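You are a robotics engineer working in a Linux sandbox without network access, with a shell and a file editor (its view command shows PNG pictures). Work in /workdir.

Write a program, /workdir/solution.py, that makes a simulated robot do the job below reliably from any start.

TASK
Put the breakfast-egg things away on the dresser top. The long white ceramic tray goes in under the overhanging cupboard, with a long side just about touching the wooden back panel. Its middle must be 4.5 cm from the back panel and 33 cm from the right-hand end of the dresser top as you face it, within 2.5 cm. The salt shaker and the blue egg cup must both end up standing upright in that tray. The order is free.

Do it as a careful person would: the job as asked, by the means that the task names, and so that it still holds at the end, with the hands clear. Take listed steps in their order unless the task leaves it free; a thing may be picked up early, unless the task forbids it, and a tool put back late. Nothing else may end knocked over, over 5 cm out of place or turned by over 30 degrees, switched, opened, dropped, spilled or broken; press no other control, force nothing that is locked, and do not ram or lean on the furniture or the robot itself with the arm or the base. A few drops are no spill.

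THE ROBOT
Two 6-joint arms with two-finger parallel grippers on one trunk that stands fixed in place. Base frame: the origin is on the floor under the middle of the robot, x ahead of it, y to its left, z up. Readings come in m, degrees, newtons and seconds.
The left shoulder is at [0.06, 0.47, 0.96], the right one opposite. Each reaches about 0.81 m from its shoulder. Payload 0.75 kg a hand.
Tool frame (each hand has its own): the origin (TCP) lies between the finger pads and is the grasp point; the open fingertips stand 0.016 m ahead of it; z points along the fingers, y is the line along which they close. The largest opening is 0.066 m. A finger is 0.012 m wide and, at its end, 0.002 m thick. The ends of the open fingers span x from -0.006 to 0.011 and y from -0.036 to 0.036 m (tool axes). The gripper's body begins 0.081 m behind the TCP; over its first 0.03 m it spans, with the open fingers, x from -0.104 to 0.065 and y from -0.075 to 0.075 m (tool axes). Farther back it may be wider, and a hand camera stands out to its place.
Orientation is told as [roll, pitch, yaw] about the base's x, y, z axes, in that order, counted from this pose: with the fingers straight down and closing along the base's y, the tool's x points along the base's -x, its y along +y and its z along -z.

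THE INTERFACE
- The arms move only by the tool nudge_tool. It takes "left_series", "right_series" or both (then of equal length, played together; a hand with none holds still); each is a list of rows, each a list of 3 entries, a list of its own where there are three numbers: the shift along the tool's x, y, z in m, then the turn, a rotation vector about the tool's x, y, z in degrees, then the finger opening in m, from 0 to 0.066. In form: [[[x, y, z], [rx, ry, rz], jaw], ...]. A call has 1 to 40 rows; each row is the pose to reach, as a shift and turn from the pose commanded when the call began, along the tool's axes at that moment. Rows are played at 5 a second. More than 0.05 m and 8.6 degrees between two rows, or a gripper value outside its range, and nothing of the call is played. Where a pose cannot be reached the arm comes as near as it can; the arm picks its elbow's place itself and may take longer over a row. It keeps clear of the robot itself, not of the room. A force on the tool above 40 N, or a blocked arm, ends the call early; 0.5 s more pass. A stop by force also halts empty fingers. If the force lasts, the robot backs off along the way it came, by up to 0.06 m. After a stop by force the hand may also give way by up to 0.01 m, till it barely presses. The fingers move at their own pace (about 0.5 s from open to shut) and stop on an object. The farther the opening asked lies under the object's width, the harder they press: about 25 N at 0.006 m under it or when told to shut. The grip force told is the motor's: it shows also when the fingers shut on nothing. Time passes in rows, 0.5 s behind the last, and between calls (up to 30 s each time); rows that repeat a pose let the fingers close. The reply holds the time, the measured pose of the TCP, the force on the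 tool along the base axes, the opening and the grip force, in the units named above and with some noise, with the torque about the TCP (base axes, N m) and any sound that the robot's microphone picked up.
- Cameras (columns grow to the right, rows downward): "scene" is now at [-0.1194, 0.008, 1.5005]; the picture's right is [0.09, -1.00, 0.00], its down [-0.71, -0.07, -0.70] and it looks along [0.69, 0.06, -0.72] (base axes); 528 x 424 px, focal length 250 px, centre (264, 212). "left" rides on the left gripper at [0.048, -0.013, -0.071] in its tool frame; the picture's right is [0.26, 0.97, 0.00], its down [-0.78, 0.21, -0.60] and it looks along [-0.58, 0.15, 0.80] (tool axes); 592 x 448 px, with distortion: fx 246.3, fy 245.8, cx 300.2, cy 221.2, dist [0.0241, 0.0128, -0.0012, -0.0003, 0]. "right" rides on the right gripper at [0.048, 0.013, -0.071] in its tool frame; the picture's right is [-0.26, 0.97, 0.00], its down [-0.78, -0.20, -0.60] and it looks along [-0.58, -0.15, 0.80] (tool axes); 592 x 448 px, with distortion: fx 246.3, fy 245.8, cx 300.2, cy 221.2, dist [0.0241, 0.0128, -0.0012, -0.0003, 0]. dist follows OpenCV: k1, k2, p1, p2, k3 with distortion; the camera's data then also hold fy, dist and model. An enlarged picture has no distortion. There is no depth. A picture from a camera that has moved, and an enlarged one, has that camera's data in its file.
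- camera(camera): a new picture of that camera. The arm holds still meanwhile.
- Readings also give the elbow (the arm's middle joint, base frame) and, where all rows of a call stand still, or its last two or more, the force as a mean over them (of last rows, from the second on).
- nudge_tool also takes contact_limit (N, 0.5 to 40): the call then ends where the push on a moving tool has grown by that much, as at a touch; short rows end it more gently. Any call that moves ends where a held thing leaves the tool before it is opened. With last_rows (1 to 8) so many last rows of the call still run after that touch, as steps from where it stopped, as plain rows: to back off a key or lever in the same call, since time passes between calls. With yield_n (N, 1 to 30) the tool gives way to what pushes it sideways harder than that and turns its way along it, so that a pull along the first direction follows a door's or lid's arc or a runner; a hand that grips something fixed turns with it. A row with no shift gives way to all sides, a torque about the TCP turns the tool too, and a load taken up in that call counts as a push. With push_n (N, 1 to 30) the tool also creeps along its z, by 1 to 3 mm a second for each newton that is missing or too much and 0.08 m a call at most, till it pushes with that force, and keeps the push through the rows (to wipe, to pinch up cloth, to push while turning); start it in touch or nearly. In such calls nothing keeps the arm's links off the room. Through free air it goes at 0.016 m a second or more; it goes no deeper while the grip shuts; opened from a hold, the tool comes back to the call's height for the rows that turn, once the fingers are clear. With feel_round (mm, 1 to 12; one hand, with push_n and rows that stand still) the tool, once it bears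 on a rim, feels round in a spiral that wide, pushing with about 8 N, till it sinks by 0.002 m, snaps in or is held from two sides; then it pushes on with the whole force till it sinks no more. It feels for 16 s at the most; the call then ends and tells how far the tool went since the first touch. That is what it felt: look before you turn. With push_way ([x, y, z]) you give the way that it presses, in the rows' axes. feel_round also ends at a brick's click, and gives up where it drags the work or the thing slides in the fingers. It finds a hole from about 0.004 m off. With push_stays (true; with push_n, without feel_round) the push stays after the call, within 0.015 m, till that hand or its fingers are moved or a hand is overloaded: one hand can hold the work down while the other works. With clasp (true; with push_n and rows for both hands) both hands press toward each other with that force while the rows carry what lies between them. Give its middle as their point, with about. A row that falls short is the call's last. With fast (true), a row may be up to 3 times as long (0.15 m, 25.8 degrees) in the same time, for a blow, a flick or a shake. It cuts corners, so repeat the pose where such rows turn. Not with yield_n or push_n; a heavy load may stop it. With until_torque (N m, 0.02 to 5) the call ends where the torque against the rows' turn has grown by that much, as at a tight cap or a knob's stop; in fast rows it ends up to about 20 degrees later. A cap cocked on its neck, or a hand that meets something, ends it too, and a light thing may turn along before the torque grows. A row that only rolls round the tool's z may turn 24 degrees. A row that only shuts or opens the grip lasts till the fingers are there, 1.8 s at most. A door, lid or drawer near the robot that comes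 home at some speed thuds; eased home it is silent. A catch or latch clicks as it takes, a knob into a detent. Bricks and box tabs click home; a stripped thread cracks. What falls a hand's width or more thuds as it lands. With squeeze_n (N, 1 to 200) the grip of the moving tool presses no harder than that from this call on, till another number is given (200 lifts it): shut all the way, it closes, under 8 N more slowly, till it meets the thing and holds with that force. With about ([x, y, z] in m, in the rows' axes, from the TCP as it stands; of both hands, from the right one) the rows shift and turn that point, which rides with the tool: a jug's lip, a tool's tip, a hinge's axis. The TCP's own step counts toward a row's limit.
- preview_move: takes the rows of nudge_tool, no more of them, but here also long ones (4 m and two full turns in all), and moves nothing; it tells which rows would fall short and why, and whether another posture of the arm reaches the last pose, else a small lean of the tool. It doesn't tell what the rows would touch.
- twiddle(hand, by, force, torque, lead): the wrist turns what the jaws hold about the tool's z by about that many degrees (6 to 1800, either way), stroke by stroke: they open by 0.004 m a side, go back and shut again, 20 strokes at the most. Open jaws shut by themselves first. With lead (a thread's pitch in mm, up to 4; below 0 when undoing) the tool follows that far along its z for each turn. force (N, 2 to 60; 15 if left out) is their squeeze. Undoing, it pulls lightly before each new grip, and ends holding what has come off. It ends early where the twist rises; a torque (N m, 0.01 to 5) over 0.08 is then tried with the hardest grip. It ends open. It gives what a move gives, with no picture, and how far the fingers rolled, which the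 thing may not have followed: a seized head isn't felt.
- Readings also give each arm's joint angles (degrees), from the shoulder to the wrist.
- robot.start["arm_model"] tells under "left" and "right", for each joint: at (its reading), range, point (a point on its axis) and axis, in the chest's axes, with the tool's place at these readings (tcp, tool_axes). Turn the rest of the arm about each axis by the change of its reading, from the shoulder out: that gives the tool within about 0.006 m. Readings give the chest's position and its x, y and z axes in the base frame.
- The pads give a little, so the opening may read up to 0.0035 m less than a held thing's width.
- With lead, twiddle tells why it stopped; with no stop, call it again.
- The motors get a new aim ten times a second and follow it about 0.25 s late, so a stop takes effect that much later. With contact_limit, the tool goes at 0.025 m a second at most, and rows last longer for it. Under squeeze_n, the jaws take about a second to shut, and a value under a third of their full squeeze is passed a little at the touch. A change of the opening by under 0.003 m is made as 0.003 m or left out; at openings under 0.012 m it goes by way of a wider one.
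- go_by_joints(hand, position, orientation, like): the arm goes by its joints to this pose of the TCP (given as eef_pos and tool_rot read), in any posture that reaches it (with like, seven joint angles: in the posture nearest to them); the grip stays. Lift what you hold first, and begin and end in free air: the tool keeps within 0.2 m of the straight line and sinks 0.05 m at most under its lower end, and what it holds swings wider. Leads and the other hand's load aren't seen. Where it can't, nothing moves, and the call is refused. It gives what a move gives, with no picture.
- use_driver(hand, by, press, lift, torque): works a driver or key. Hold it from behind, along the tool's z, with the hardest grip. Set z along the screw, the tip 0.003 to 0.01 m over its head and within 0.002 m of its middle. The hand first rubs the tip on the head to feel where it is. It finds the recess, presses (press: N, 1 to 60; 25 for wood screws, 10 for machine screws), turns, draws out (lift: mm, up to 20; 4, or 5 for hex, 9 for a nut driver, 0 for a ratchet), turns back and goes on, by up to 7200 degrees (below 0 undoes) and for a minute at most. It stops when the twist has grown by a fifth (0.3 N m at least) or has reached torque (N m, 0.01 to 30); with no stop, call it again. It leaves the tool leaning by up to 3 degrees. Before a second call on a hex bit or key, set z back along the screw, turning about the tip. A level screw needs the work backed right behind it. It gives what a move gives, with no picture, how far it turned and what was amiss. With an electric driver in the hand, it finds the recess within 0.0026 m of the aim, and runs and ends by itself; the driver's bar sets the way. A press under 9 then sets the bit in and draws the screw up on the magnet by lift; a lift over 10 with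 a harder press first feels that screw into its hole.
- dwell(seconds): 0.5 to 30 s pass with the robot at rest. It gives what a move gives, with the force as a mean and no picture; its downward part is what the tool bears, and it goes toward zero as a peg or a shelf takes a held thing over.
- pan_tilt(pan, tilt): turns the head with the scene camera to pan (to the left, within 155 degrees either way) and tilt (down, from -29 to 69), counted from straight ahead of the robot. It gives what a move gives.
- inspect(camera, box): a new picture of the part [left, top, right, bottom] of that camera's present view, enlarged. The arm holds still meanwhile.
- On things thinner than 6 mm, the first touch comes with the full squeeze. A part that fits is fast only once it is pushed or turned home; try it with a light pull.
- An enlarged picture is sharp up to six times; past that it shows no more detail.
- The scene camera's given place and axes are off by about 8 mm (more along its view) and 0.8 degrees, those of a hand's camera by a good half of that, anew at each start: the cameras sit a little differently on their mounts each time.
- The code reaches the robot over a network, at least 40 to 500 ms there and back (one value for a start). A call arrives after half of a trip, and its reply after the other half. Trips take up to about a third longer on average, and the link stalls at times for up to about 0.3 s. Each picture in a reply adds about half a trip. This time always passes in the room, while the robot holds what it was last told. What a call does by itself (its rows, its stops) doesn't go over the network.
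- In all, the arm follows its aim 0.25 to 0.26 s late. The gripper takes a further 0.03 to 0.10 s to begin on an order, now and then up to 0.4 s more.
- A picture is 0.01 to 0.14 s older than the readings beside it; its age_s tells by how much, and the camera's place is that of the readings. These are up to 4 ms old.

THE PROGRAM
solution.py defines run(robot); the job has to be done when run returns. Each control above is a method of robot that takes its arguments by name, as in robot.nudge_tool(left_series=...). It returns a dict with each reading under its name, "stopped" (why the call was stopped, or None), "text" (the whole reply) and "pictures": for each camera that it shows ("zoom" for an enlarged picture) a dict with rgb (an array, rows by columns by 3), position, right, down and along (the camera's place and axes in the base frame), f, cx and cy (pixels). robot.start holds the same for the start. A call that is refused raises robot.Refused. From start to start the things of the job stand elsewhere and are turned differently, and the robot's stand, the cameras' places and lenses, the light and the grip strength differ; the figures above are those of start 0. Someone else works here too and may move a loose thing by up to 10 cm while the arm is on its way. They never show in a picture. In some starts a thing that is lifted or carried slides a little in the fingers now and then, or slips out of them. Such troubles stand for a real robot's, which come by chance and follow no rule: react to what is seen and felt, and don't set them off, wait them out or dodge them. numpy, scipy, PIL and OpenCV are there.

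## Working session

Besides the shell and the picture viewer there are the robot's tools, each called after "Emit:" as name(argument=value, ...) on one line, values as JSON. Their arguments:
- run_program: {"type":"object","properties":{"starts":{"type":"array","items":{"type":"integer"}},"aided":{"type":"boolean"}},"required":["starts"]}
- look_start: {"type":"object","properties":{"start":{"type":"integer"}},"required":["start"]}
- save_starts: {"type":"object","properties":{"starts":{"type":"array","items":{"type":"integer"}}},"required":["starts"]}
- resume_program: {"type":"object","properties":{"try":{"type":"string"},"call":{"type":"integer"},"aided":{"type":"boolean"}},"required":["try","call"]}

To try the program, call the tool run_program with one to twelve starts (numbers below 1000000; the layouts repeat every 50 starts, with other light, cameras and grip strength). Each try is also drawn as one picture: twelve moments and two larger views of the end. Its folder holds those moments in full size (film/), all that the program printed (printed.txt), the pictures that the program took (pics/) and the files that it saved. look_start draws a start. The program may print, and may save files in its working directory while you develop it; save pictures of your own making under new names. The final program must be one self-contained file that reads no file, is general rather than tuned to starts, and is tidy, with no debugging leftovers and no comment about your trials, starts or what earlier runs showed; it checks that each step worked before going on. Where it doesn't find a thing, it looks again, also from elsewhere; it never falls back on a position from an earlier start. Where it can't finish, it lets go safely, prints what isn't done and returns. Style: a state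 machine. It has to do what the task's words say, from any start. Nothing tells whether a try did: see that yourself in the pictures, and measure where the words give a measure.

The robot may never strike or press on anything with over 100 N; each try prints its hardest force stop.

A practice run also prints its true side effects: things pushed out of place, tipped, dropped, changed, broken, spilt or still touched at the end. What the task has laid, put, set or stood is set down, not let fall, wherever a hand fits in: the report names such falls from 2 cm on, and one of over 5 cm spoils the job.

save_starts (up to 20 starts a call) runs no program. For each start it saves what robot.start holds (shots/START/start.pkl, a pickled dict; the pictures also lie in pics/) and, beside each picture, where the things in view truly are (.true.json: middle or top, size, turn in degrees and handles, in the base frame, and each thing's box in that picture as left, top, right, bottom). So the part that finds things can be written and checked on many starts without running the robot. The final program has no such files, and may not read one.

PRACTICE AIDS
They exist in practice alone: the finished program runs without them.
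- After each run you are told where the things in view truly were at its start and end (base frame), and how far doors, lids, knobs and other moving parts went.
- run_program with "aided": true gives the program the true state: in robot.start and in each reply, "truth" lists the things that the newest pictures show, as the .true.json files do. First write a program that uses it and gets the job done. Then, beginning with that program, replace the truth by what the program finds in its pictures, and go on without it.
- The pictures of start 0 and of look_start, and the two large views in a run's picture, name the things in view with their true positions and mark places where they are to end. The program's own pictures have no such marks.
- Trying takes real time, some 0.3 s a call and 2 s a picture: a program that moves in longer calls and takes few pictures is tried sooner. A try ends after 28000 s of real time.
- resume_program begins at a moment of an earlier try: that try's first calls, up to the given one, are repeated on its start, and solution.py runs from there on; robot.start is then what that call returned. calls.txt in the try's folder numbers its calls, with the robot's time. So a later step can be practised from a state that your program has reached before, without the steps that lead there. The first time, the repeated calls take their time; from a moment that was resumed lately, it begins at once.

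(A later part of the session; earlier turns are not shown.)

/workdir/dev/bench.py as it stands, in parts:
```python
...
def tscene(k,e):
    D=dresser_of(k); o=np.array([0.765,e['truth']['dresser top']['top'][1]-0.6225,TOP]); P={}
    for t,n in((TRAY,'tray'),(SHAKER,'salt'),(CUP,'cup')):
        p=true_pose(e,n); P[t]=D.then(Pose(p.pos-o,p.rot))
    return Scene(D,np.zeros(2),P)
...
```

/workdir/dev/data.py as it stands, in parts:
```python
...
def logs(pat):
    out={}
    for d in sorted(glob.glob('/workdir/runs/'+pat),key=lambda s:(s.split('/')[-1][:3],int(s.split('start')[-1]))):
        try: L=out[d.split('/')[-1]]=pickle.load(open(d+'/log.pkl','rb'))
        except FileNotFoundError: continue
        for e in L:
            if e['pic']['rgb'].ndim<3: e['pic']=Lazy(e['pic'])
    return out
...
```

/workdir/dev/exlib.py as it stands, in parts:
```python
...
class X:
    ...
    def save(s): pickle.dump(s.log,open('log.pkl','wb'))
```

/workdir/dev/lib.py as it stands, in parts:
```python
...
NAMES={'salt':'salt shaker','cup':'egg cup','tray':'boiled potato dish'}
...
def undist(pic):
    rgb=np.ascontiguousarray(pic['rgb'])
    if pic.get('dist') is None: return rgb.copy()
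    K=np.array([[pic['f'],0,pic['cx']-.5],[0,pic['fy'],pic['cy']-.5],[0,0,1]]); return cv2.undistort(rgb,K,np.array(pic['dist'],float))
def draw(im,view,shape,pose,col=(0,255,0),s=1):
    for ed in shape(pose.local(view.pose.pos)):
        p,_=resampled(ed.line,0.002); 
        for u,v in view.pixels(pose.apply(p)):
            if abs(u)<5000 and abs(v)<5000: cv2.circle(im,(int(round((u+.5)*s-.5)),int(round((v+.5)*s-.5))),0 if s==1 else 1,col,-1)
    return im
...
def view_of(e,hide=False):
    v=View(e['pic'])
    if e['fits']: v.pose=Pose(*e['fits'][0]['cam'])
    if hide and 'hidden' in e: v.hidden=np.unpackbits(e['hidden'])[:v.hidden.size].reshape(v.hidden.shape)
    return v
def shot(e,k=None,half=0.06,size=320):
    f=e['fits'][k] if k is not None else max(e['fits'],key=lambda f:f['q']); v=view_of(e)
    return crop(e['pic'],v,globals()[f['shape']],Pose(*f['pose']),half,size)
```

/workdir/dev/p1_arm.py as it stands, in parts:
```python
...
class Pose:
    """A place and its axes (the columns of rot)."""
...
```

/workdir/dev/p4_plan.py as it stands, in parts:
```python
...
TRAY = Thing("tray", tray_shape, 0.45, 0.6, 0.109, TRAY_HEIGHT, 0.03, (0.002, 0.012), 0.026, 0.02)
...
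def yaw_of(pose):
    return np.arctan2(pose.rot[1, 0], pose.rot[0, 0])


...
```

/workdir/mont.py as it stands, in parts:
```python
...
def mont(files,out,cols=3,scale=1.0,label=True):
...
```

```bash
cd /workdir; grep -v "^ *[0-9.]* *move" runs/011_start8/dev.txt | cut -c1-150 | head -70
```

```text
   0.0 START
   4.0   #0 calibrate <l q0.57 s1.00 at [5.4 1.3 -9.2] d [5.4 1.3 -9.2] tilt0 yaw0.0
   8.6   #1 calibrate <l q0.63 s1.00 at [5.4 1.1 -4.2] d [5.4 1.1 -4.2] tilt0 yaw-0.0
   9.9   dresser [755.5 -171.1 890.0] -0.60 q0.66 caddies [-165.0 645.0]
   9.9 SURVEY
   9.9   #5 locate tray q0.83 s1.00 at [578.0 194.0 889.9] d [-0.1 -0.6 -0.1] tilt0 yaw-0.5
   9.9   #7 locate shaker q0.50 s1.00 at [387.4 -102.7 889.7] d [0.0 0.0 -0.2] tilt1 yaw0.0
   9.9   #9 locate cup q0.76 s1.00 at [539.1 -29.3 890.0] d [-0.3 0.1 0.2] tilt1 yaw-0.0
   9.9   = tray [-181.3 363.2 12.5] tilt0 yaw0.1 err [-2.3 -1.3 0.5] trueyaw 0.0
   9.9   = salt shaker [-369.5 64.8 44.0] tilt0 yaw0.6 err [-1.5 0.3 0.0] trueyaw 120.0
   9.9   = egg cup [-217.2 139.6 26.0] tilt0 yaw0.6 err [-2.2 0.1 0.0] trueyaw 24.0
   9.9 CHOOSE
   9.9   PLAN egg cup/l p42 az-46>-48 n4 [577.5 138.0 895.0] c1.6 cpu5
   9.9 APPROACH
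  23.4   #10 moved_things tray q0.49 s0.23 at [577.7 194.0 890.0] d [-0.3 0.0 -0.0] tilt0 yaw-1.3
  23.4   #10 moved_things shaker q0.41 s1.00 at [387.4 -102.9 889.9] d [0.7 -0.4 -0.1] tilt1 yaw0.0
  23.4   #10 moved_things cup q0.75 s0.98 at [539.2 -29.3 890.0] d [-0.6 -0.0 0.0] tilt1 yaw-0.0
  23.4   #11 align cup q0.69 s1.00 at [551.1 -16.2 877.9] d [11.3 13.0 -12.1] tilt7 yaw-46.9
  25.8   #12 align cup q0.69 s1.00 at [538.6 -32.4 892.8] d [-1.1 -3.1 2.8] tilt8 yaw-45.6
  25.8 CONFIRM
  32.3   #13 moved_things cup q0.75 s1.00 at [539.0 -29.4 890.0] d [-0.7 -0.1 0.0] tilt1 yaw0.0
  32.3 SURVEY
  32.3   #14 locate tray q0.83 s1.00 at [578.1 194.0 889.9] d [0.1 0.1 -0.1] tilt0 yaw-0.5
  32.3   #15 locate shaker q0.51 s1.00 at [387.5 -102.7 889.7] d [0.8 -0.2 -0.3] tilt1 yaw0.0
  32.3   #16 locate cup q0.75 s1.00 at [539.5 -29.4 890.2] d [-0.2 -0.2 0.2] tilt1 yaw-0.0
  32.3   = tray [-181.2 363.3 12.5] tilt0 yaw0.1 err [-2.2 -1.2 0.5] trueyaw 0.0
  32.3   = salt shaker [-369.4 64.8 44.0] tilt0 yaw0.6 err [-1.4 0.3 0.0] trueyaw 120.0
  32.3   = egg cup [-217.0 139.4 26.0] tilt0 yaw0.6 err [-2.0 -0.1 0.0] trueyaw 24.0
  32.3 CHOOSE
  32.3   PLAN egg cup/l p42 az-46>-48 n4 [577.6 138.0 895.0] c1.6 cpu5
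  32.3 APPROACH
  43.4   #17 moved_things tray q0.62 s0.22 at [576.7 186.6 890.0] d [-1.3 -7.4 0.0] tilt0 yaw-0.2
  43.4   #17 moved_things shaker q0.41 s1.00 at [387.4 -102.9 889.9] d [0.7 -0.4 -0.1] tilt1 yaw0.0
  43.4   #17 moved_things cup q0.75 s0.97 at [539.2 -29.4 890.0] d [-0.7 0.1 0.0] tilt1 yaw-0.0
  43.4   #18 align cup q0.66 s1.00 at [534.6 -32.7 891.2] d [-5.3 -3.2 1.2] tilt7 yaw-46.6
  46.3   #19 align cup q0.71 s1.00 at [540.5 -31.3 891.9] d [0.5 -1.8 1.9] tilt7 yaw-47.2
  47.7   #20 align cup q0.69 s1.00 at [535.6 -32.6 890.6] d [-4.4 -3.2 0.6] tilt6 yaw-46.4
  50.5   #21 align cup q0.48 s1.00 at [538.5 -30.8 892.8] d [-1.4 -1.3 2.8] tilt5 yaw-45.8
  51.9   #22 align cup q0.50 s1.00 at [537.6 -32.7 889.5] d [-2.3 -3.2 -0.5] tilt6 yaw-45.9
  51.9 GRIP
  54.7   #23 in_hand q0.53 gap41.2 tcp in item [-2.2 1.7 42.1] swing 3.2
  54.7 CARRY
  57.1   #24 in_hand q0.58 gap41.2 same
  57.1   #25 moved_things tray q0.82 s0.24 at [574.9 196.4 890.0] d [-3.2 2.4 -0.0] tilt0 yaw0.8
  57.1   #25 moved_things shaker q0.41 s1.00 at [387.3 -102.8 889.8] d [0.6 -0.4 -0.2] tilt1 yaw0.0
  60.1   #26 in_hand q0.63 gap41.2 same
  60.1   #27 moved_things tray q0.83 s0.34 at [577.1 195.8 890.0] d [-0.9 1.8 0.0] tilt0 yaw-1.6
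  60.1   #27 moved_things shaker q0.42 s1.00 at [387.3 -102.8 889.8] d [0.6 -0.4 -0.2] tilt1 yaw0.0
  63.2   #28 in_hand q0.56 gap41.2 same
  63.2   #29 moved_things tray q0.83 s0.51 at [577.1 194.4 890.0] d [-0.9 0.4 -0.0] tilt0 yaw-1.3
  63.2   #29 moved_things shaker q0.41 s1.00 at [387.4 -102.8 889.8] d [0.7 -0.4 -0.2] tilt1 yaw0.0
  66.0   #30 in_hand q0.55 gap41.2 same
  66.0   #31 moved_things tray q0.83 s0.71 at [576.9 194.3 889.9] d [-1.2 0.3 -0.1] tilt0 yaw1.0
  66.0   #31 moved_things shaker q0.41 s1.00 at [387.4 -102.7 889.9] d [0.6 -0.3 -0.1] tilt1 yaw0.0
  68.2 SET_DOWN
  70.3 RELEASE
  79.6 SURVEY
  79.6   #32 locate tray q0.75 s1.00 at [577.9 193.9 889.9] d [-0.1 -0.1 -0.1] tilt0 yaw-0.4
  79.6   #33 locate shaker q0.51 s1.00 at [387.4 -102.7 889.8] d [0.7 -0.3 -0.2] tilt1 yaw0.0
  79.6   #34 locate cup q0.53 s1.00 at [582.7 143.4 895.1] d [5.1 5.5 0.1] tilt2 yaw-47.6
  79.6   = tray [-181.4 363.2 12.5] tilt0 yaw0.2 err [-2.4 -1.3 0.5] trueyaw 0.0
  79.6   = salt shaker [-369.5 64.8 44.0] tilt0 yaw0.6 err [-1.5 0.3 0.0] trueyaw 120.0
  79.6   = egg cup [-175.2 312.5 31.0] tilt0 yaw0.6 err [-3.2 -1.0 0.0] trueyaw 23.0
  79.6 CHOOSE
  79.6   PLAN salt shaker/l p50 az-60>-41 n5 [578.1 219.9 895.0] c1.6 cpu1
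  79.6 APPROACH
  86.5   #35 moved_things tray q0.00 s0.00 at [577.9 193.9 890.0] d [0.0 -0.0 0.0] tilt0 yaw-0.4
  86.5   #35 moved_things shaker q0.41 s0.71 at [387.2 -102.7 889.9] d [0.5 -0.3 -0.1] tilt1 yaw0.0
  86.5   #36 align shaker q0.48 s1.00 at [376.3 -109.6 887.3] d [-10.4 -7.2 -2.7] tilt6 yaw-59.1
  88.8   #37 align shaker q0.46 s1.00 at [385.6 -102.6 891.5] d [-1.1 -0.2 1.5] tilt6 yaw-61.4
```

```bash
cd /workdir; grep -n "PLAN egg" runs/011_start19/dev.txt | head -4; awk '/PLAN egg/{c++} c>=1 && c<=2' runs/011_start19/dev.txt | cut -c1-150 | grep -v "locate\|moved_things" | head -50; echo; awk '/PLAN tray/{c++} c==1||c==6' runs/011_start8/dev.txt | cut -c1-150 | grep -v "locate" | head -60
```

```text
117: 113.1   PLAN egg cup/r p34 az-10>30 n4 [568.7 38.8 895.0] c2.9 cpu8
138: 135.6   PLAN egg cup/r p34 az-10>30 n4 [569.0 39.1 895.0] c2.1 cpu0
162: 159.5   PLAN egg cup/r p34 az-10>30 n4 [568.9 39.1 895.0] c2.1 cpu0
189: 184.7   PLAN egg cup/r p34 az-10>30 n4 [569.1 39.1 895.0] c2.1 cpu0
 113.1   PLAN egg cup/r p34 az-10>30 n4 [568.7 38.8 895.0] c2.9 cpu8
 113.1 APPROACH
 126.4   move r [465.1 -70.9 1015.0] err [0.3 1.8 -1.3] off [0.0 0.0 0.0] bend62 F [-10.6, -16.7, -2.1]
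 126.4   #53 align cup q0.50 s1.00 at [598.0 -119.3 888.8] d [7.2 -27.3 -1.2] tilt2 yaw-8.3
 129.4   move r [465.1 -70.9 1015.0] err [0.3 -2.0 2.0] off [8.0 -26.3 -1.2] bend69 F [8.4, 11.7, -2.1]
 129.4   #54 align cup q0.47 s1.00 at [593.7 -93.3 889.1] d [2.9 -1.2 -0.9] tilt2 yaw-9.0
 129.4   #54 align cup q0.47 s1.00 at [593.8 -93.3 889.1] d [2.9 -1.2 -0.9] tilt2 yaw-9.3
 129.4 CONFIRM
 131.0   move r [462.1 -73.0 1017.9] err [-0.1 -0.2 0.2] off [11.3 -26.2 -2.1] bend69 F [7.6, 10.2, -2.0]
 135.6   move r [260.0 -420.0 1080.0] err [0.4 0.1 1.1] off [11.3 -26.2 -2.1] bend107 F [2.0, 2.6, -8.5]
 135.6 SURVEY
 135.6   = salt shaker [-183.6 330.6 49.0] tilt0 yaw-0.2 err [-2.6 1.1 0.0] trueyaw -36.0
 135.6   = egg cup [-166.0 117.2 26.0] tilt0 yaw-0.2 err [-3.0 0.7 0.0] trueyaw 37.0
 135.6   = tray [-187.1 304.3 12.5] tilt0 yaw-0.0 err [-1.1 0.8 0.5] trueyaw 0.0
 135.6 CHOOSE
 135.6   PLAN egg cup/r p34 az-10>30 n4 [569.0 39.1 895.0] c2.1 cpu0
 135.6 APPROACH
 142.1   move r [464.9 -70.9 1015.0] err [-0.7 1.1 -0.5] off [11.3 -26.2 -2.1] bend68 F [-11.0, -15.4, -1.8]
 142.1   #60 align cup q0.49 s1.00 at [589.9 -93.2 890.0] d [-0.7 -1.3 0.0] tilt1 yaw-8.6
 146.0   move r [545.7 -84.4 959.8] err [0.7 -0.1 -1.1] off [11.2 -26.7 -2.1] bend61 F [-15.6, -14.9, 0.3]
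 146.0   #61 align cup q0.44 s1.00 at [590.5 -88.2 891.0] d [-0.1 3.8 1.0] tilt2 yaw-8.9
 146.0   #61 align cup q0.44 s1.00 at [590.6 -88.2 891.0] d [-0.0 3.8 1.0] tilt2 yaw-8.6
 149.2   move r [590.6 -92.0 929.0] err [-1.2 -0.1 -2.5] off [12.4 -22.3 -1.2] bend52 F [-17.8, -15.6, 1.0]
 149.2   #62 align cup q0.29 s1.00 at [589.3 -89.9 891.4] d [-1.3 2.0 1.4] tilt1 yaw-9.0
 149.2   #62 align cup q0.29 s1.00 at [588.8 -89.8 891.2] d [-1.8 2.1 1.2] tilt1 yaw-8.4
 149.2 SETBACK the hand does not see the egg cup where it was
 149.2 RECOVER
 155.0   move r [464.9 -67.3 1015.0] err [-0.4 0.2 -1.4] off [11.3 -26.2 -2.1] bend67 F [11.2, 14.9, -1.5]
 159.5   move r [260.0 -420.0 1080.0] err [0.3 -0.9 0.2] off [11.3 -26.2 -2.1] bend107 F [2.1, 1.6, -9.4]
 159.5 SURVEY
 159.5   = salt shaker [-183.3 330.7 49.0] tilt0 yaw-0.2 err [-2.3 1.2 0.0] trueyaw -36.0
 159.5   = egg cup [-165.8 117.1 26.0] tilt0 yaw-0.2 err [-2.8 0.6 0.0] trueyaw 37.0
 159.5   = tray [-187.1 304.3 12.5] tilt0 yaw-0.1 err [-1.1 0.8 0.5] trueyaw 0.0
 159.5 CHOOSE

 129.7   PLAN tray/l p50 az-0>-1 n3 [713.9 159.3 890.0] c3.1 cpu0
 129.7 APPROACH
 134.2   move l [479.1 292.3 1015.0] err [-0.6 -0.8 2.4] off [20.0 3.8 -16.0] bend96 F [-12.8, 6.1, -2.7]
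 134.2   #58 moved_things tray q0.69 s0.88 at [576.5 193.3 889.9] d [-1.7 -0.6 -0.1] tilt0 yaw-0.1
 134.2   #59 align tray q0.76 s0.56 at [577.0 208.9 890.2] d [-1.2 15.0 0.2] tilt6 yaw4.3
 136.3   move l [479.1 292.3 1015.0] err [-0.1 -1.2 0.4] off [11.0 19.4 -25.2] bend100 F [13.8, -8.2, 1.2]
 136.3   #60 align tray q0.74 s0.78 at [607.9 199.4 883.2] d [29.6 5.5 -6.8] tilt5 yaw8.6
 138.0   move l [479.1 292.3 1015.0] err [1.0 -0.5 1.8] off [23.6 21.1 -36.0] bend99 F [-13.4, 5.1, 0.2]
 138.0   #61 align tray q0.70 s0.69 at [600.0 196.6 893.1] d [21.8 2.7 3.1] tilt6 yaw7.0
 138.0 SETBACK the hand does not see the tray where it was
 138.0 RECOVER
 140.9   move l [469.0 309.2 1015.0] err [-0.7 -0.6 -0.9] off [20.0 3.8 -16.0] bend101 F [13.2, -6.2, -1.6]
 144.5   move l [260.0 520.0 1080.0] err [-0.2 -1.3 -0.1] off [20.0 3.8 -16.0] bend108 F [3.0, -0.1, -9.1]
 144.5 SURVEY
 144.5   = tray [-181.2 363.0 12.5] tilt0 yaw0.3 err [-2.2 -1.5 0.5] trueyaw 0.0
 144.5   = salt shaker [-173.2 381.0 49.0] tilt0 yaw0.6 err [-3.2 -1.5 0.0] trueyaw 139.0
 144.5   = egg cup [-174.6 312.6 31.0] tilt0 yaw0.6 err [-2.6 -0.9 0.0] trueyaw 23.0
 144.5 CHOOSE
 201.2   PLAN tray/l p50 az-0>-1 n3 [713.9 159.3 890.0] c3.1 cpu0
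 201.2 APPROACH
 205.6   move l [478.9 292.1 1015.0] err [0.5 0.7 -0.1] off [20.0 3.8 -16.0] bend96 F [-11.6, 5.4, -0.9]
 205.6   #92 moved_things tray q0.69 s0.87 at [577.1 193.8 889.9] d [-1.0 -0.0 -0.1] tilt0 yaw-0.5
 205.6   #93 align tray q0.75 s0.56 at [575.3 208.8 890.9] d [-2.8 15.0 0.9] tilt5 yaw3.7
 207.5   move l [478.9 292.1 1015.0] err [2.1 0.7 0.2] off [10.7 19.5 -23.6] bend100 F [13.1, -8.3, 0.0]
 207.5   #94 align tray q0.79 s0.63 at [586.4 194.9 900.0] d [8.3 1.1 10.0] tilt5 yaw4.8
 209.8   move l [523.2 291.8 962.1] err [0.4 -0.1 -0.5] off [10.7 20.5 -20.6] bend97 F [-12.0, 5.0, 1.1]
 209.8   #95 align tray q0.82 s0.39 at [594.4 196.7 899.6] d [16.3 2.9 9.6] tilt3 yaw5.7
 211.4   move l [523.2 291.8 962.1] err [-0.6 0.7 -0.5] off [16.7 22.3 -16.6] bend95 F [-13.5, 5.1, -1.7]
 211.4   #96 align tray q0.83 s0.38 at [590.0 193.8 894.5] d [11.9 -0.0 4.5] tilt3 yaw6.3
 217.7   move l [558.6 291.7 920.0] err [5.1 -1.5 12.0] off [17.1 20.8 -17.6] bend89 F [6.6, -1.8, 18.6]
 217.7   #97 align tray q0.39 s0.24 at [582.6 193.0 896.3] d [4.5 -0.9 6.3] tilt4 yaw1.3
 217.7   #97 align tray q0.75 s0.32 at [596.5 192.9 900.8] d [18.4 -0.9 10.8] tilt3 yaw3.5
 219.4   move l [558.6 291.7 920.0] err [0.7 -1.6 1.4] off [29.1 20.0 -12.5] bend86 F [-11.0, 3.9, 7.6]
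 219.4   #98 align tray q0.73 s0.30 at [584.3 191.9 895.3] d [6.2 -1.9 5.3] tilt3 yaw3.3
 219.4 GRIP
 222.3 SLIDE
 224.9   move l [611.8 274.6 920.0] err [-1.2 -0.5 -1.2] off [28.9 18.2 -12.8] bend70 F [-19.2, 7.1, 6.8]
 224.9   #99 slide_to tray q0.62 s0.70 at [621.0 176.9 889.9] d [-8.3 0.5 -0.1] tilt0 yaw-9.9
 227.7   move l [657.8 254.1 920.0] err [-0.9 -1.4 -2.7] off [28.9 18.2 -12.8] bend48 F [-24.0, 11.5, 6.0]
 227.7   #100 slide_to tray q0.69 s0.66 at [684.3 156.8 890.0] d [1.5 -1.4 0.0] tilt0 yaw-0.5
 229.8   move l [685.9 254.8 920.0] err [-1.8 -2.9 -3.3] off [28.9 18.2 -12.8] bend34 F [-29.8, 10.8, 2.4]
 229.8   #101 slide_to tray q0.69 s0.64 at [712.2 157.2 889.9] d [-0.0 0.9 -0.1] tilt0 yaw-0.4
 229.8 RELEASE
 234.7   move l [605.0 241.3 1015.0] err [-3.2 0.7 -5.2] off [28.9 18.2 -12.8] bend54 F [22.8, -11.1, 1.4]
 239.7   move l [260.0 520.0 1080.0] err [-0.4 -0.2 -2.8] off [28.9 18.2 -12.8] bend106 F [-7.4, -4.1, -9.7]
 239.7 SURVEY
 239.7   = tray [-46.7 325.1 12.5] tilt0 yaw0.9 err [-3.7 -1.4 0.5] trueyaw 1.0
 239.7   = salt shaker [-39.5 342.5 49.0] tilt0 yaw0.6 err [-4.5 -1.0 0.0] trueyaw 139.0
 239.7   = egg cup [-40.7 273.7 31.0] tilt0 yaw0.6 err [-2.7 -0.8 0.0] trueyaw 23.0
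 239.7 CHOOSE
```

```bash
cd /workdir; cat dev/data.py mont.py; cat > dev/t.py <<'E'
exec(open('/workdir/dev/bench.py').read())
A=logs('011_start19')['011_start19']; B=logs('011_start8')['011_start8']
ims=[shot(A[61],half=0.06,size=380),shot(A[62],half=0.06,size=380)]
for k in (59,60,95,96):
    e=B[k]; v=view_of(e,True); im=undist(e['pic']); f=e['fits'][-1]; im[v.hidden>0]=(im[v.hidden>0]*0.6).astype(np.uint8); draw(im,v,tray_shape,Pose(*f['pose'])); ims.append(cv2.resize(im,(502,380)))
from PIL import Image
r1=np.hstack([ims[0],ims[1],np.zeros((380,244,3),np.uint8)]); r2=np.hstack(ims[2:4]); r3=np.hstack(ims[4:6])
Image.fromarray(np.vstack([r1,r2,r3])).save('/workdir/m.png')
E
python dev/t.py
```

```text
import pickle,glob,cv2,numpy as np
def logs(pat):
    out={}
    for d in sorted(glob.glob('/workdir/runs/'+pat),key=lambda s:(s.split('/')[-1][:3],int(s.split('start')[-1]))):
        try: L=out[d.split('/')[-1]]=pickle.load(open(d+'/log.pkl','rb'))
        except FileNotFoundError: continue
        for e in L:
            if e['pic']['rgb'].ndim<3: e['pic']=Lazy(e['pic'])
    return out
class Lazy(dict):
    def __getitem__(s,k):
        v=dict.__getitem__(s,k); return cv2.imdecode(v,1) if k=='rgb' else v
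import sys,numpy as np
from PIL import Image,ImageDraw
def mont(files,out,cols=3,scale=1.0,label=True):
    ims=[Image.open(f).convert('RGB') if isinstance(f,str) else Image.fromarray(f) for f in files]
    w=int(max(i.width for i in ims)*scale);h=int(max(i.height for i in ims)*scale)
    rows=(len(ims)+cols-1)//cols
    M=Image.new('RGB',(w*min(cols,len(ims)),h*rows))
    for k,i in enumerate(ims):
        i=i.resize((int(i.width*scale),int(i.height*scale)),Image.LANCZOS)
        if label and isinstance(files[k],str): ImageDraw.Draw(i).text((3,3),'/'.join(files[k].split('/')[-3:]),fill=(0,255,0))
        M.paste(i,((k%cols)*w,(k//cols)*h))
    M.save(out)
if __name__=='__main__':
    mont(sys.argv[4:],sys.argv[1],int(sys.argv[2]),float(sys.argv[3]))
```

View /workdir/m.png

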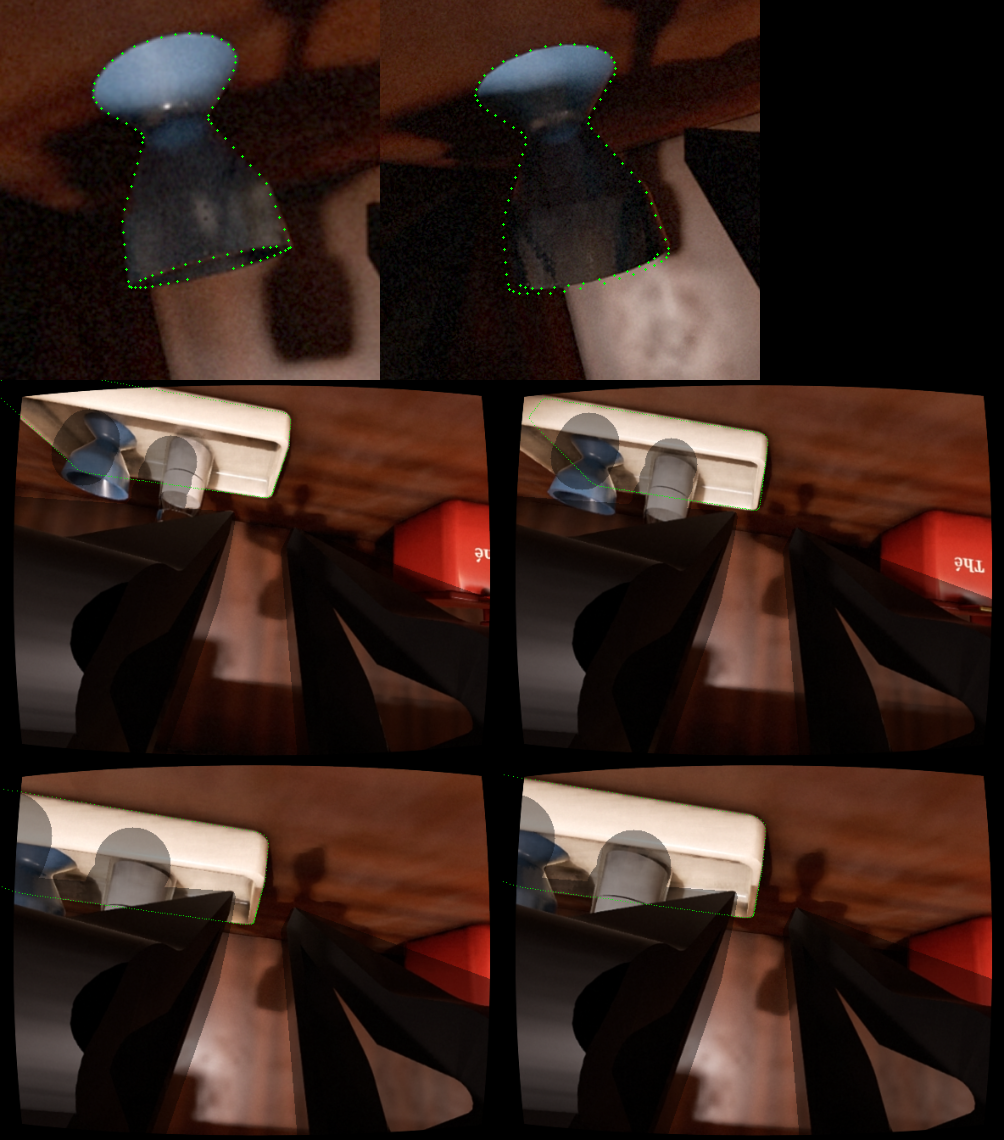

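```bash
cd /workdir; awk '/PLAN egg/{c++} c==1' runs/011_start15/dev.txt | cut -c1-150 | grep -v "moved_things" | head -48; echo; awk '/PLAN tray/{c++} c==1' runs/011_start7/dev.txt | cut -c1-150 | grep -v "locate" | head -36
```

```text
 150.7   PLAN egg cup/r p42 az-8>38 n4 [445.6 49.4 895.0] c4.7 cpu8
 150.7 APPROACH
 164.0   move r [476.6 -70.9 1015.0] err [0.1 -0.8 -0.9] off [0.0 0.0 0.0] bend57 F [-11.5, -17.2, -2.1]
 164.0   #47 align cup q0.67 s1.00 at [575.0 -107.8 889.4] d [3.8 -23.7 -0.6] tilt1 yaw-8.1
 166.3   move r [476.6 -70.9 1015.0] err [0.5 -1.1 -1.0] off [4.5 -23.5 -0.6] bend63 F [11.2, 16.6, -0.5]
 166.3   #48 align cup q0.67 s1.00 at [573.2 -84.9 887.5] d [2.0 -0.8 -2.5] tilt2 yaw-6.4
 168.9   move r [530.7 -78.4 965.8] err [1.2 1.6 1.2] off [6.9 -23.3 -3.1] bend58 F [-13.8, -14.2, -1.1]
 168.9   #49 align cup q0.54 s1.00 at [570.3 -83.7 891.7] d [-0.9 0.3 1.7] tilt2 yaw-8.9
 171.8   move r [571.2 -84.1 929.0] err [0.1 0.3 -1.0] off [6.3 -22.0 -1.3] bend53 F [-12.9, -12.0, 1.5]
 171.8   #50 align cup q0.46 s1.00 at [569.9 -84.4 890.4] d [-1.3 -0.3 0.4] tilt3 yaw-9.3
 171.8   #50 align cup q0.46 s1.00 at [570.0 -84.4 890.4] d [-1.2 -0.3 0.4] tilt3 yaw-8.9
 171.8 GRIP
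 175.3   #51 in_hand q0.50 gap39.4 tcp in item [1.4 0.4 37.6] swing 1.6
 175.3 CARRY
 177.8   move r [572.6 -83.9 963.5] err [0.7 -0.8 1.2] off [6.9 -21.1 -1.0] bend48 F [1.2, 1.3, -9.6]
 177.8   #52 in_hand q0.51 gap39.4 same
 180.8   move r [530.5 -39.1 963.5] err [-2.2 -0.5 -3.6] off [6.9 -21.1 -1.0] bend58 F [12.5, 15.7, -3.9]
 180.8   #54 in_hand q0.62 gap39.4 same
 183.8   move r [488.5 5.7 963.5] err [0.4 -1.1 -1.1] off [6.9 -21.1 -1.0] bend64 F [12.7, 18.7, -2.5]
 183.8   #56 in_hand q0.54 gap39.4 same
 183.8   #56 align tray q0.77 s0.39 at [459.2 109.3 878.2] d [12.6 3.9 -11.8] tilt3 yaw-3.8
 186.8   move r [446.4 50.5 963.5] err [0.7 1.0 -0.4] off [17.0 -16.8 -10.3] bend63 F [-10.4, -13.2, 1.4]
 186.8   #58 in_hand q0.57 gap39.4 same
 186.8   #58 align tray q0.48 s0.50 at [464.2 102.8 893.8] d [17.6 -2.6 3.8] tilt4 yaw-1.6
 186.8   #58 align tray q0.45 s0.53 at [466.9 102.3 892.8] d [20.2 -3.1 2.8] tilt4 yaw0.3
 189.4   move r [446.4 50.5 963.5] err [1.0 -0.8 -0.7] off [34.3 -19.6 -9.0] bend60 F [-13.2, -16.7, -2.5]
 189.4 SET_DOWN
 191.6   move r [446.4 50.5 929.5] err [5.4 2.4 31.2] off [34.3 -19.6 -9.0] bend61 F [-2.2, -2.4, 17.8]
 191.6 RELEASE
 196.3   move r [373.1 -8.5 1015.0] err [0.5 -1.4 -0.5] off [34.3 -19.6 -9.0] bend83 F [10.1, 14.5, -2.3]
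 200.9   move r [260.0 -420.0 1080.0] err [0.5 1.6 3.3] off [34.3 -19.6 -9.0] bend105 F [2.3, 2.2, -8.0]
 200.9 SURVEY
 200.9   #60 locate tray q0.73 s1.00 at [446.9 105.6 890.0] d [0.2 0.2 0.0] tilt0 yaw-0.6
 200.9   #61 locate shaker q0.46 s1.00 at [445.2 131.1 894.7] d [1.0 0.2 -0.3] tilt1 yaw0.5
 200.9   #62 locate cup q0.30 s1.00 at [449.3 31.9 895.2] d [3.0 -17.7 0.2] tilt1 yaw38.9
 200.9   #64 locate cup q0.30 s1.00 at [450.2 31.7 894.9] d [-5.4 -0.5 0.1] tilt6 yaw0.0
 200.9   #65 locate cup q0.18 s1.00 at [713.8 541.0 889.9] d [-2.6 -1.1 0.2] tilt4 yaw-0.1
 200.9   #66 locate cup q0.21 s1.00 at [405.4 30.0 890.1] d [-0.5 0.1 0.1] tilt4 yaw0.1
 200.9   #67 locate cup q0.56 s1.00 at [469.7 30.4 917.0] d [-0.3 1.2 -1.0] tilt89 yaw96.8
 200.9   #68 locate cup q0.54 s1.00 at [436.1 34.8 909.0] d [-0.3 1.7 0.4] tilt54 yaw176.1
 200.9   #69 locate cup q0.54 s1.00 at [456.5 29.6 930.1] d [-7.9 -0.2 7.7] tilt88 yaw94.4
 200.9   = tray [-318.2 261.3 12.5] tilt0 yaw-0.3 err [-0.2 -0.2 0.5] trueyaw -1.0
 200.9   = salt shaker [-321.0 286.6 49.0] tilt0 yaw0.3 err [-2.0 -0.9 0.0] trueyaw 26.0
 200.9   = egg cup [-320.9 188.6 27.7] tilt89 yaw174.7 err [-1.9 -0.9 1.7] trueyaw 88.0
 200.9 CHOOSE
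 200.9 SETBACK no safe move was found
 200.9 RECOVER
 200.9 SURVEY

 120.9   PLAN tray/l p50 az1>0 n3 [715.3 121.2 890.0] c8.8 cpu0
 120.9 APPROACH
 125.4   move l [292.0 302.9 1015.0] err [-0.8 -0.7 1.9] off [12.0 -11.4 -3.4] bend121 F [0.9, -1.0, 7.5]
 125.4   #50 moved_things tray q0.73 s0.89 at [394.9 205.1 889.9] d [1.7 -1.6 -0.1] tilt0 yaw1.1
 125.4   #51 align tray q0.72 s0.52 at [393.4 197.4 888.6] d [0.2 -9.4 -1.4] tilt4 yaw-2.4
 127.6   move l [292.0 302.9 1015.0] err [-0.6 -0.1 -0.8] off [15.8 -21.5 -0.5] bend119 F [-3.7, 10.3, -5.8]
 127.6   #52 align tray q0.77 s0.52 at [387.2 207.7 886.9] d [-6.0 0.9 -3.1] tilt4 yaw-3.1
 130.4   move l [336.4 303.6 962.1] err [0.9 -0.2 0.2] off [15.2 -21.2 1.5] bend122 F [-0.8, -2.2, 7.7]
 130.4   #53 align tray q0.77 s0.36 at [380.9 206.4 883.2] d [-12.4 -0.3 -6.8] tilt3 yaw-4.3
 132.1   move l [336.4 303.6 962.1] err [0.5 -0.1 1.8] off [11.0 -21.5 -0.9] bend122 F [11.2, -9.2, -1.0]
 132.1   #54 align tray q0.79 s0.38 at [385.2 207.2 885.5] d [-8.0 0.5 -4.5] tilt4 yaw-4.1
 135.1   move l [371.7 304.2 920.0] err [1.0 0.3 0.9] off [10.3 -21.4 -0.5] bend122 F [-8.7, 5.7, 1.9]
 135.1   #55 align tray q0.76 s0.26 at [381.8 207.2 881.3] d [-11.5 0.4 -8.7] tilt4 yaw-4.2
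 136.8   move l [371.7 304.2 920.0] err [0.4 0.2 -0.6] off [8.3 -21.4 -3.0] bend123 F [2.4, -1.9, 4.8]
 136.8   #56 align tray q0.76 s0.28 at [383.6 206.4 883.7] d [-9.7 -0.3 -6.3] tilt4 yaw-4.6
 136.8 GRIP
 140.2 SLIDE
 143.5   move l [445.1 282.8 920.0] err [-0.7 0.0 -0.4] off [8.2 -22.3 -2.9] bend108 F [-13.8, 9.1, 2.3]
 143.5   #57 slide_to tray q0.65 s0.73 at [480.6 189.9 890.1] d [15.6 4.2 0.1] tilt0 yaw7.4
 147.1   move l [514.4 261.0 920.0] err [0.3 -0.0 -0.6] off [8.2 -22.3 -2.9] bend94 F [-11.1, 5.6, 2.3]
 147.1   #58 slide_to tray q0.56 s0.73 at [543.5 164.8 890.1] d [4.3 0.9 0.1] tilt0 yaw0.7
 150.8   move l [584.0 238.9 920.0] err [-0.1 -0.4 -0.1] off [8.2 -22.3 -2.9] bend74 F [-19.2, 10.2, 0.4]
 150.8   #59 slide_to tray q0.66 s0.68 at [610.0 142.2 890.0] d [-2.3 -0.2 0.0] tilt0 yaw2.5
 154.6   move l [663.0 218.6 920.0] err [0.4 0.7 -0.2] off [8.2 -22.3 -2.9] bend46 F [-26.1, 12.2, -0.3]
 154.6   #60 slide_to tray q0.64 s0.74 at [684.2 122.0 890.1] d [-1.2 0.1 0.1] tilt0 yaw0.2
 157.1   move l [693.9 218.4 920.0] err [-1.0 -0.7 -0.5] off [8.2 -22.3 -2.9] bend31 F [-30.6, 15.1, 0.5]
 157.1   #61 slide_to tray q0.64 s0.73 at [714.5 119.4 889.9] d [-0.3 -1.1 -0.1] tilt0 yaw0.4
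 157.1 RELEASE
 162.4   move l [613.7 229.5 1015.0] err [0.4 -1.2 -2.1] off [8.2 -22.3 -2.9] bend54 F [22.1, -12.1, 1.5]
 167.5   move l [260.0 520.0 1080.0] err [0.3 0.8 0.1] off [8.2 -22.3 -2.9] bend107 F [0.2, -2.2, -9.0]
 167.5 SURVEY
 167.5   = tray [-54.8 327.0 12.5] tilt0 yaw-3.5 err [-2.8 1.5 0.5] trueyaw -4.0
 167.5   = salt shaker [-47.2 358.5 49.0] tilt0 yaw-0.2 err [-3.2 1.0 0.0] trueyaw -53.0
 167.5   = egg cup [-60.3 273.3 31.0] tilt0 yaw-0.2 err [-2.3 0.8 0.0] trueyaw -68.0
 167.5 CHOOSE
 167.5 SETBACK no safe move was found
```

```bash
cd /workdir; cat > dev/t.py <<'E'
exec(open('/workdir/dev/bench.py').read())
LG=logs('01[01]*')
for k,L in LG.items():
    out=[]
    for i,e in enumerate(L):
        if e['tag']=='slide' or (e['tag']=='survey' and L[i-1]['tag']=='slide'):
            sc=tscene(k,e); p=sc.poses[TRAY]; f=Pose(*e['fits'][0]['pose']); t=e['truth'][NAMES['tray']]
            out.append('%s%d(%.0f,%.0f,%.0f|%.0f,%.0f,%.1f)'%('S' if e['tag']=='survey' else '',i,1000*t['centre'][0],1000*t['centre'][1],t['yaw'],*(1000*(f.pos-p.pos)[:2]),np.degrees(yaw_of(f)-yaw_of(p))))
    print(k,' '.join(out[-4:]))
E
python dev/t.py; cat runs/011_start7/calls.txt | sed -n '/ 15[4-9]\.\| 16[0-3]\./p' | cut -c1-200
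```

```text
010_start1 64(611,197,-1|-3,1,1.3) 65(692,200,-1|-3,1,-0.1) 66(723,202,0|-3,3,1.0) S67(723,202,0|-3,1,0.3)
010_start2 56(598,82,-3|-0,-0,-0.7) 57(690,107,0|-3,1,1.0) S58(723,107,0|-4,1,0.3)
010_start5 77(589,77,1|0,2,0.8) 78(687,97,-2|-1,1,0.3) 79(720,100,1|-1,2,-0.9) S80(720,100,1|-3,3,-0.4)
010_start8 
010_start11 57(615,126,0|-2,-0,0.5) 58(691,106,-1|-3,-1,-0.4) 59(723,105,0|-4,-1,0.6) S60(723,105,0|-4,-1,0.5)
010_start13 60(615,122,0|-2,-1,0.2) 61(688,107,-1|-1,-0,-0.3) 62(721,103,0|-2,-1,0.0) S63(722,103,0|-3,-0,-0.1)
010_start17 62(606,96,0|-2,-1,1.0) 63(690,108,-1|-2,-2,0.4) 64(722,109,1|-3,-2,-0.7) S65(723,109,1|-3,-2,-0.7)
010_start18 87(615,51,-1|-2,1,1.3) 88(689,99,-2|-1,3,-0.5) 89(722,102,1|-3,3,-0.3) S90(722,102,1|-3,3,-0.4)
011_start4 
011_start6 50(612,136,0|-1,1,0.1) 51(691,106,-1|-2,1,1.1) 52(723,105,0|-3,1,-0.0) S53(723,105,0|-3,1,0.1)
011_start7 59(610,128,-1|5,1,3.3) 60(684,107,-4|5,1,4.0) 61(713,104,-4|6,2,4.2) S62(713,103,-4|-3,1,0.5)
011_start8 99(629,175,-10|-2,-1,0.7) 100(694,155,0|-4,-0,0.1) 101(722,156,1|-4,-1,-0.8) S102(722,154,1|-4,-1,-0.1)
011_start9 47(623,90,-1|-2,-0,0.6) 48(690,105,0|-2,-0,-0.6) 49(722,108,1|-3,-0,-0.6) S50(722,108,1|-3,-0,-0.5)
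011_start15 22(528,133,2|-1,-2,0.9) 23(447,89,-1|-0,-1,-0.0) S24(447,89,-1|-1,-1,0.1)
011_start18 
011_start19 
111 154.6 s nudge_tool
112 154.8 s inspect
113 157.1 s nudge_tool
114 157.3 s inspect
115 158.9 s nudge_tool
116 162.4 s nudge_tool
```

```bash
cd /workdir; cat > dev/t.py <<'E'
exec(open('/workdir/dev/bench.py').read())
A=logs('011_start7')['011_start7']; B=logs('011_start15')['011_start15']
ims=[]
for L,k in ((A,61),(A,62),(B,56),(B,58)):
    e=L[k]; v=view_of(e,True); im=undist(e['pic']); im=(255*(im/255.)**0.7).astype(np.uint8); f=e['fits'][-1]; im[v.hidden>0]=(im[v.hidden>0]*0.7).astype(np.uint8); draw(im,v,tray_shape,Pose(*f['pose'])); ims.append(cv2.resize(im,(560,430)))
mont(ims,'/workdir/m.png',2)
E
python dev/t.py
```

```text
(no output)
```

View /workdir/m.png

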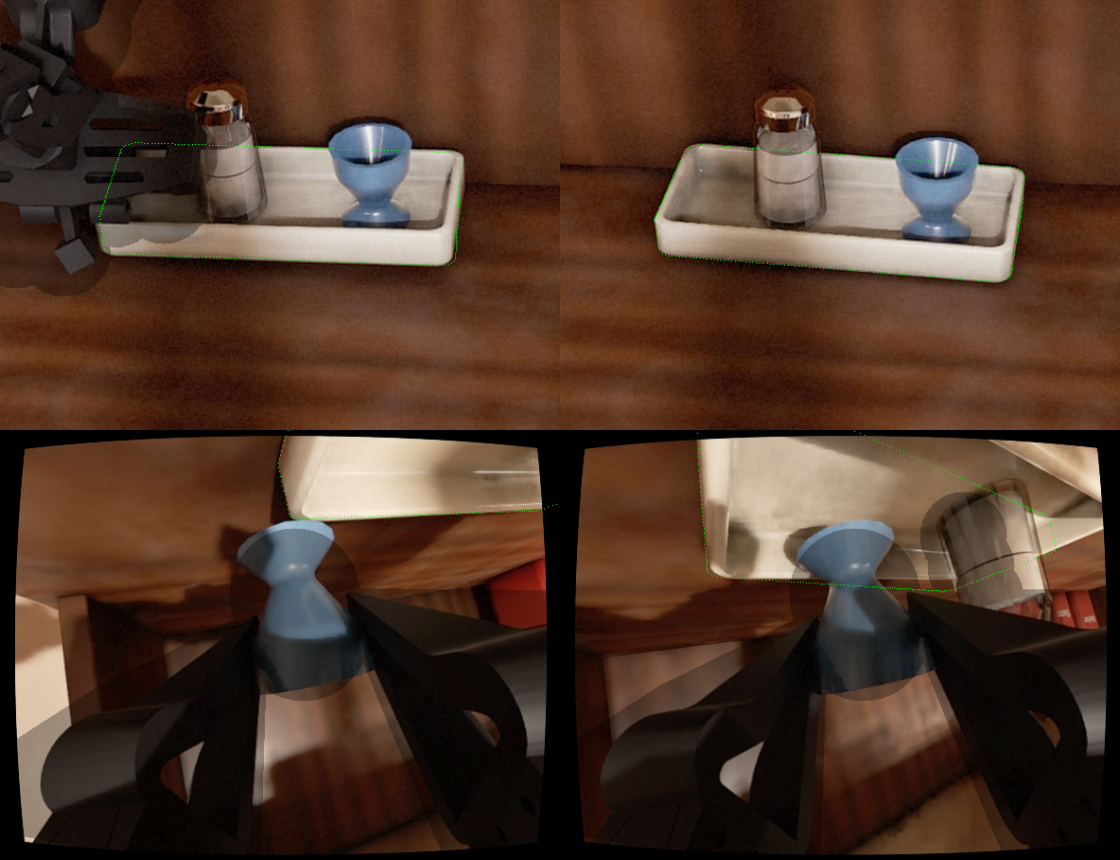

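```bash
cd /workdir; head -c 2500 dev/ex6.py; echo ------; head -c 1500 dev/exlib.py; echo -----; head -c 1200 dev/kin0.py; cat > dev/t.py <<'E'
exec(open('/workdir/dev/bench.py').read())
from collections import Counter
for k,L in logs('00[6-9]*').items(): print(k,Counter((e['cam'],e['tag']) for e in L if e['cam']!='scene').most_common(9)) if k.endswith(('17','t0')) else 0
E
python dev/t.py
```

```text
def run(robot):
    x=X(robot); TR='boiled potato dish'
    x.go=lambda h,*w,**k: x.arm[h].move(*w,**k)
    x.go('left',P([0.26,0.55,1.08],0,80),speed=0.25); x.go('right',P([0.26,-0.45,1.08],0,80),speed=0.25)
    x.link.call('pan_tilt',pan=4,tilt=38)
    full=x.pic('scene','full'); x.zoom_at(full,[0.53,0.1,0.92],0.36,'survey')
    for n,t,h in ((TR,'ztray',0.12),('salt shaker','zsalt',0.07),('egg cup','zcup',0.07)): x.zoom_at(full,x.truth(n),h,t)
    gy=x.T['dresser top']['top'][1]-0.3
    x.zoom_at(full,[0.72,gy-0.12,0.9],0.2,'zback')
    for h in ('left','right'):
        x.pic(h,'finger'); x.grip(h,0.03); x.pic(h,'finger'); x.grip(h,0.066)
    for n,zz,nm in (('salt shaker',0.945,'salt'),('egg cup',0.93,'cup')):
        O=x.truth(n); h='right' if O[1]<0.0 else 'left'
        g=P([O[0],O[1],zz],radial(h,O),48); back=-g.rot[:,2]
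        try:
            x.go(h,g.shifted(back*0.15),speed=0.2); x.pic(h,nm); x.go(h,g.shifted(back*0.09),speed=0.1); x.pic(h,nm)
            x.go(h,g.shifted(back*0.16),speed=0.15)
            x.go(h,P([0.26,0.55 if h=='left' else -0.45,1.08],0,80),speed=0.25)
        except Setback as e: print(e)
    T=x.truth(TR); g=P([T[0]-0.015,T[1]+0.097,0.918],0,45); back=-g.rot[:,2]
    x.grip('left',0.032)
    try:
        x.go('left',g.shifted(back*0.15),speed=0.2); x.pic('left','tray'); x.go('left',g.shifted(back*0.07)); x.pic('left','tray')
    except Setback as e: print(e)
    x.save()
------
import pickle
rad=np.radians
def radial(h,p):
    d=np.array(p)[:2]-SHOULDER[h][:2]; return np.arctan2(d[1],d[0])
def P(p,az,pitch): return Pose(np.array(p,float),tool_axes(az,rad(pitch)))
class X:
    def __init__(s,robot):
        s.robot=robot; s.link=Link(robot); s.arm={h:Arm(s.link,h) for h in SHOULDER}; s.log=[]; s.T={}
        s.upd()
        for a in s.arm.values(): a.take_over()
    def upd(s):
        for t in s.link.readings.get('truth',[]): s.T[t['name']]=t
    def truth(s,n): s.upd(); return np.array(s.T[n]['centre'])
    def go(s,h,*w,**kw):
        a=s.arm[h]
        try: a.move(*w,**kw)
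        except Setback as e: print('SETBACK',e)
        q=a.pose()
        print(h,'go',w[-1].pos.round(3),'err',((q.pos-w[-1].pos)*1000).round(1),np.degrees(vector_of(q.rot@w[-1].rot.T)).round(1),'bend %.0f'%np.degrees(joints_of(h,q)[2]),'F',a.reading('force'),'t',s.link.readings['time_s'])
    def grip(s,h,j,**kw):
        a=s.arm[h]
        try: a.grip(j,**kw)
        except Setback as e: print('SETBACK',e)
        print(h,'grip',j,a.gap(),a.reading('grasp_force'))
    def pic(s,cam,tag,box=None):
        r=s.link.call('camera',camera=cam) if box is None else s.link.call('inspect',camera=cam,box=[float(b) for b in box])
        pic=r['pictures'][cam if box is None else 'zoom']; s.upd()
        s.log.append(dict(cam=cam,tag=tag,pic=pic,box=box,truth=dict(s.T),r={k:v for k,v in s.link.readings.items() if k not in('pictures','arm_model','truth')}))
        return pic
    def zo-----
import numpy as np
from scipy.spatial.transform import Rotation as Rot
R0=np.diag([-1.,1.,-1.])
SH={'left':np.array([0.06,0.47,0.96]),'right':np.array([0.06,-0.47,0.96])}
IDX=[0,1,3,4,5,6]
class Kin:
    def __init__(s,start,h):
        m=start['arm_model'][h]
        s.at=np.radians(np.array(m['at'])[IDX]); s.pt=np.array(m['point'])[IDX]+np.array([0,0,0.96]); s.ax=np.array(m['axis'])[IDX]
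        s.ax/=np.linalg.norm(s.ax,axis=1)[:,None]
        s.tcp=np.array(m['tcp'])+[0,0,0.96]; s.R=Rot.from_matrix(np.array(m['tool_axes']).T).as_matrix()
    def fk(s,q):
        R=np.eye(3); t=np.zeros(3); P=[];A=[]
        for i in range(6):
            P.append(R@s.pt[i]+t); A.append(R@s.ax[i])
            Ri=Rot.from_rotvec(s.ax[i]*(q[i]-s.at[i])).as_matrix()
            t=t+R@(s.pt[i]-Ri@s.pt[i]); R=R@Ri
        p=R@s.tcp+t; P=np.array(P);A=np.array(A)
        J=np.vstack([np.cross(A,p-P).T,A.T])
        return p,R@s.R,J,P
    def ik(s,p,R,q):
        q=q.copy()
        for k in range(30):
            a,B,J,_=s.fk(q); e=np.r_[p-a,Rot.from_matrix(R@B.T).as_rotvec()]
            if np.abs(e).max()<1e-6: break
            q+=np.linalg.solve(J.T@J+1e-6*np.eye(6),J.T@e)
        return q
def qof(006_start17 [(('right', 'salt'), 3), (('right', 'cup'), 3), (('right', 'saltheld'), 2), (('right', 'cupheld'), 2), (('right', 'saltnear'), 1), (('right', 'saltover'), 1), (('right', 'saltdown'), 1), (('right', 'saltfree'), 1), (('right', 'saltleft'), 1)]
007_start17 [(('left', 'drag'), 8), (('right', 'salt'), 3), (('right', 'cup'), 3), (('right', 'saltheld'), 2), (('right', 'cupheld'), 2), (('left', 'tray'), 2), (('left', 'finger'), 1), (('right', 'finger'), 1), (('right', 'saltnear'), 1)]
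008_start0 [(('left', 'finger'), 2), (('right', 'finger'), 2), (('right', 'salt'), 2), (('right', 'cup'), 2), (('left', 'tray'), 2)]
009_start0 [(('left', 'approach'), 6), (('left', 'carry'), 4), (('left', 'search'), 4), (('right', 'search'), 4), (('left', 'start'), 1), (('right', 'start'), 1), (('left', 'grip'), 1)]
```

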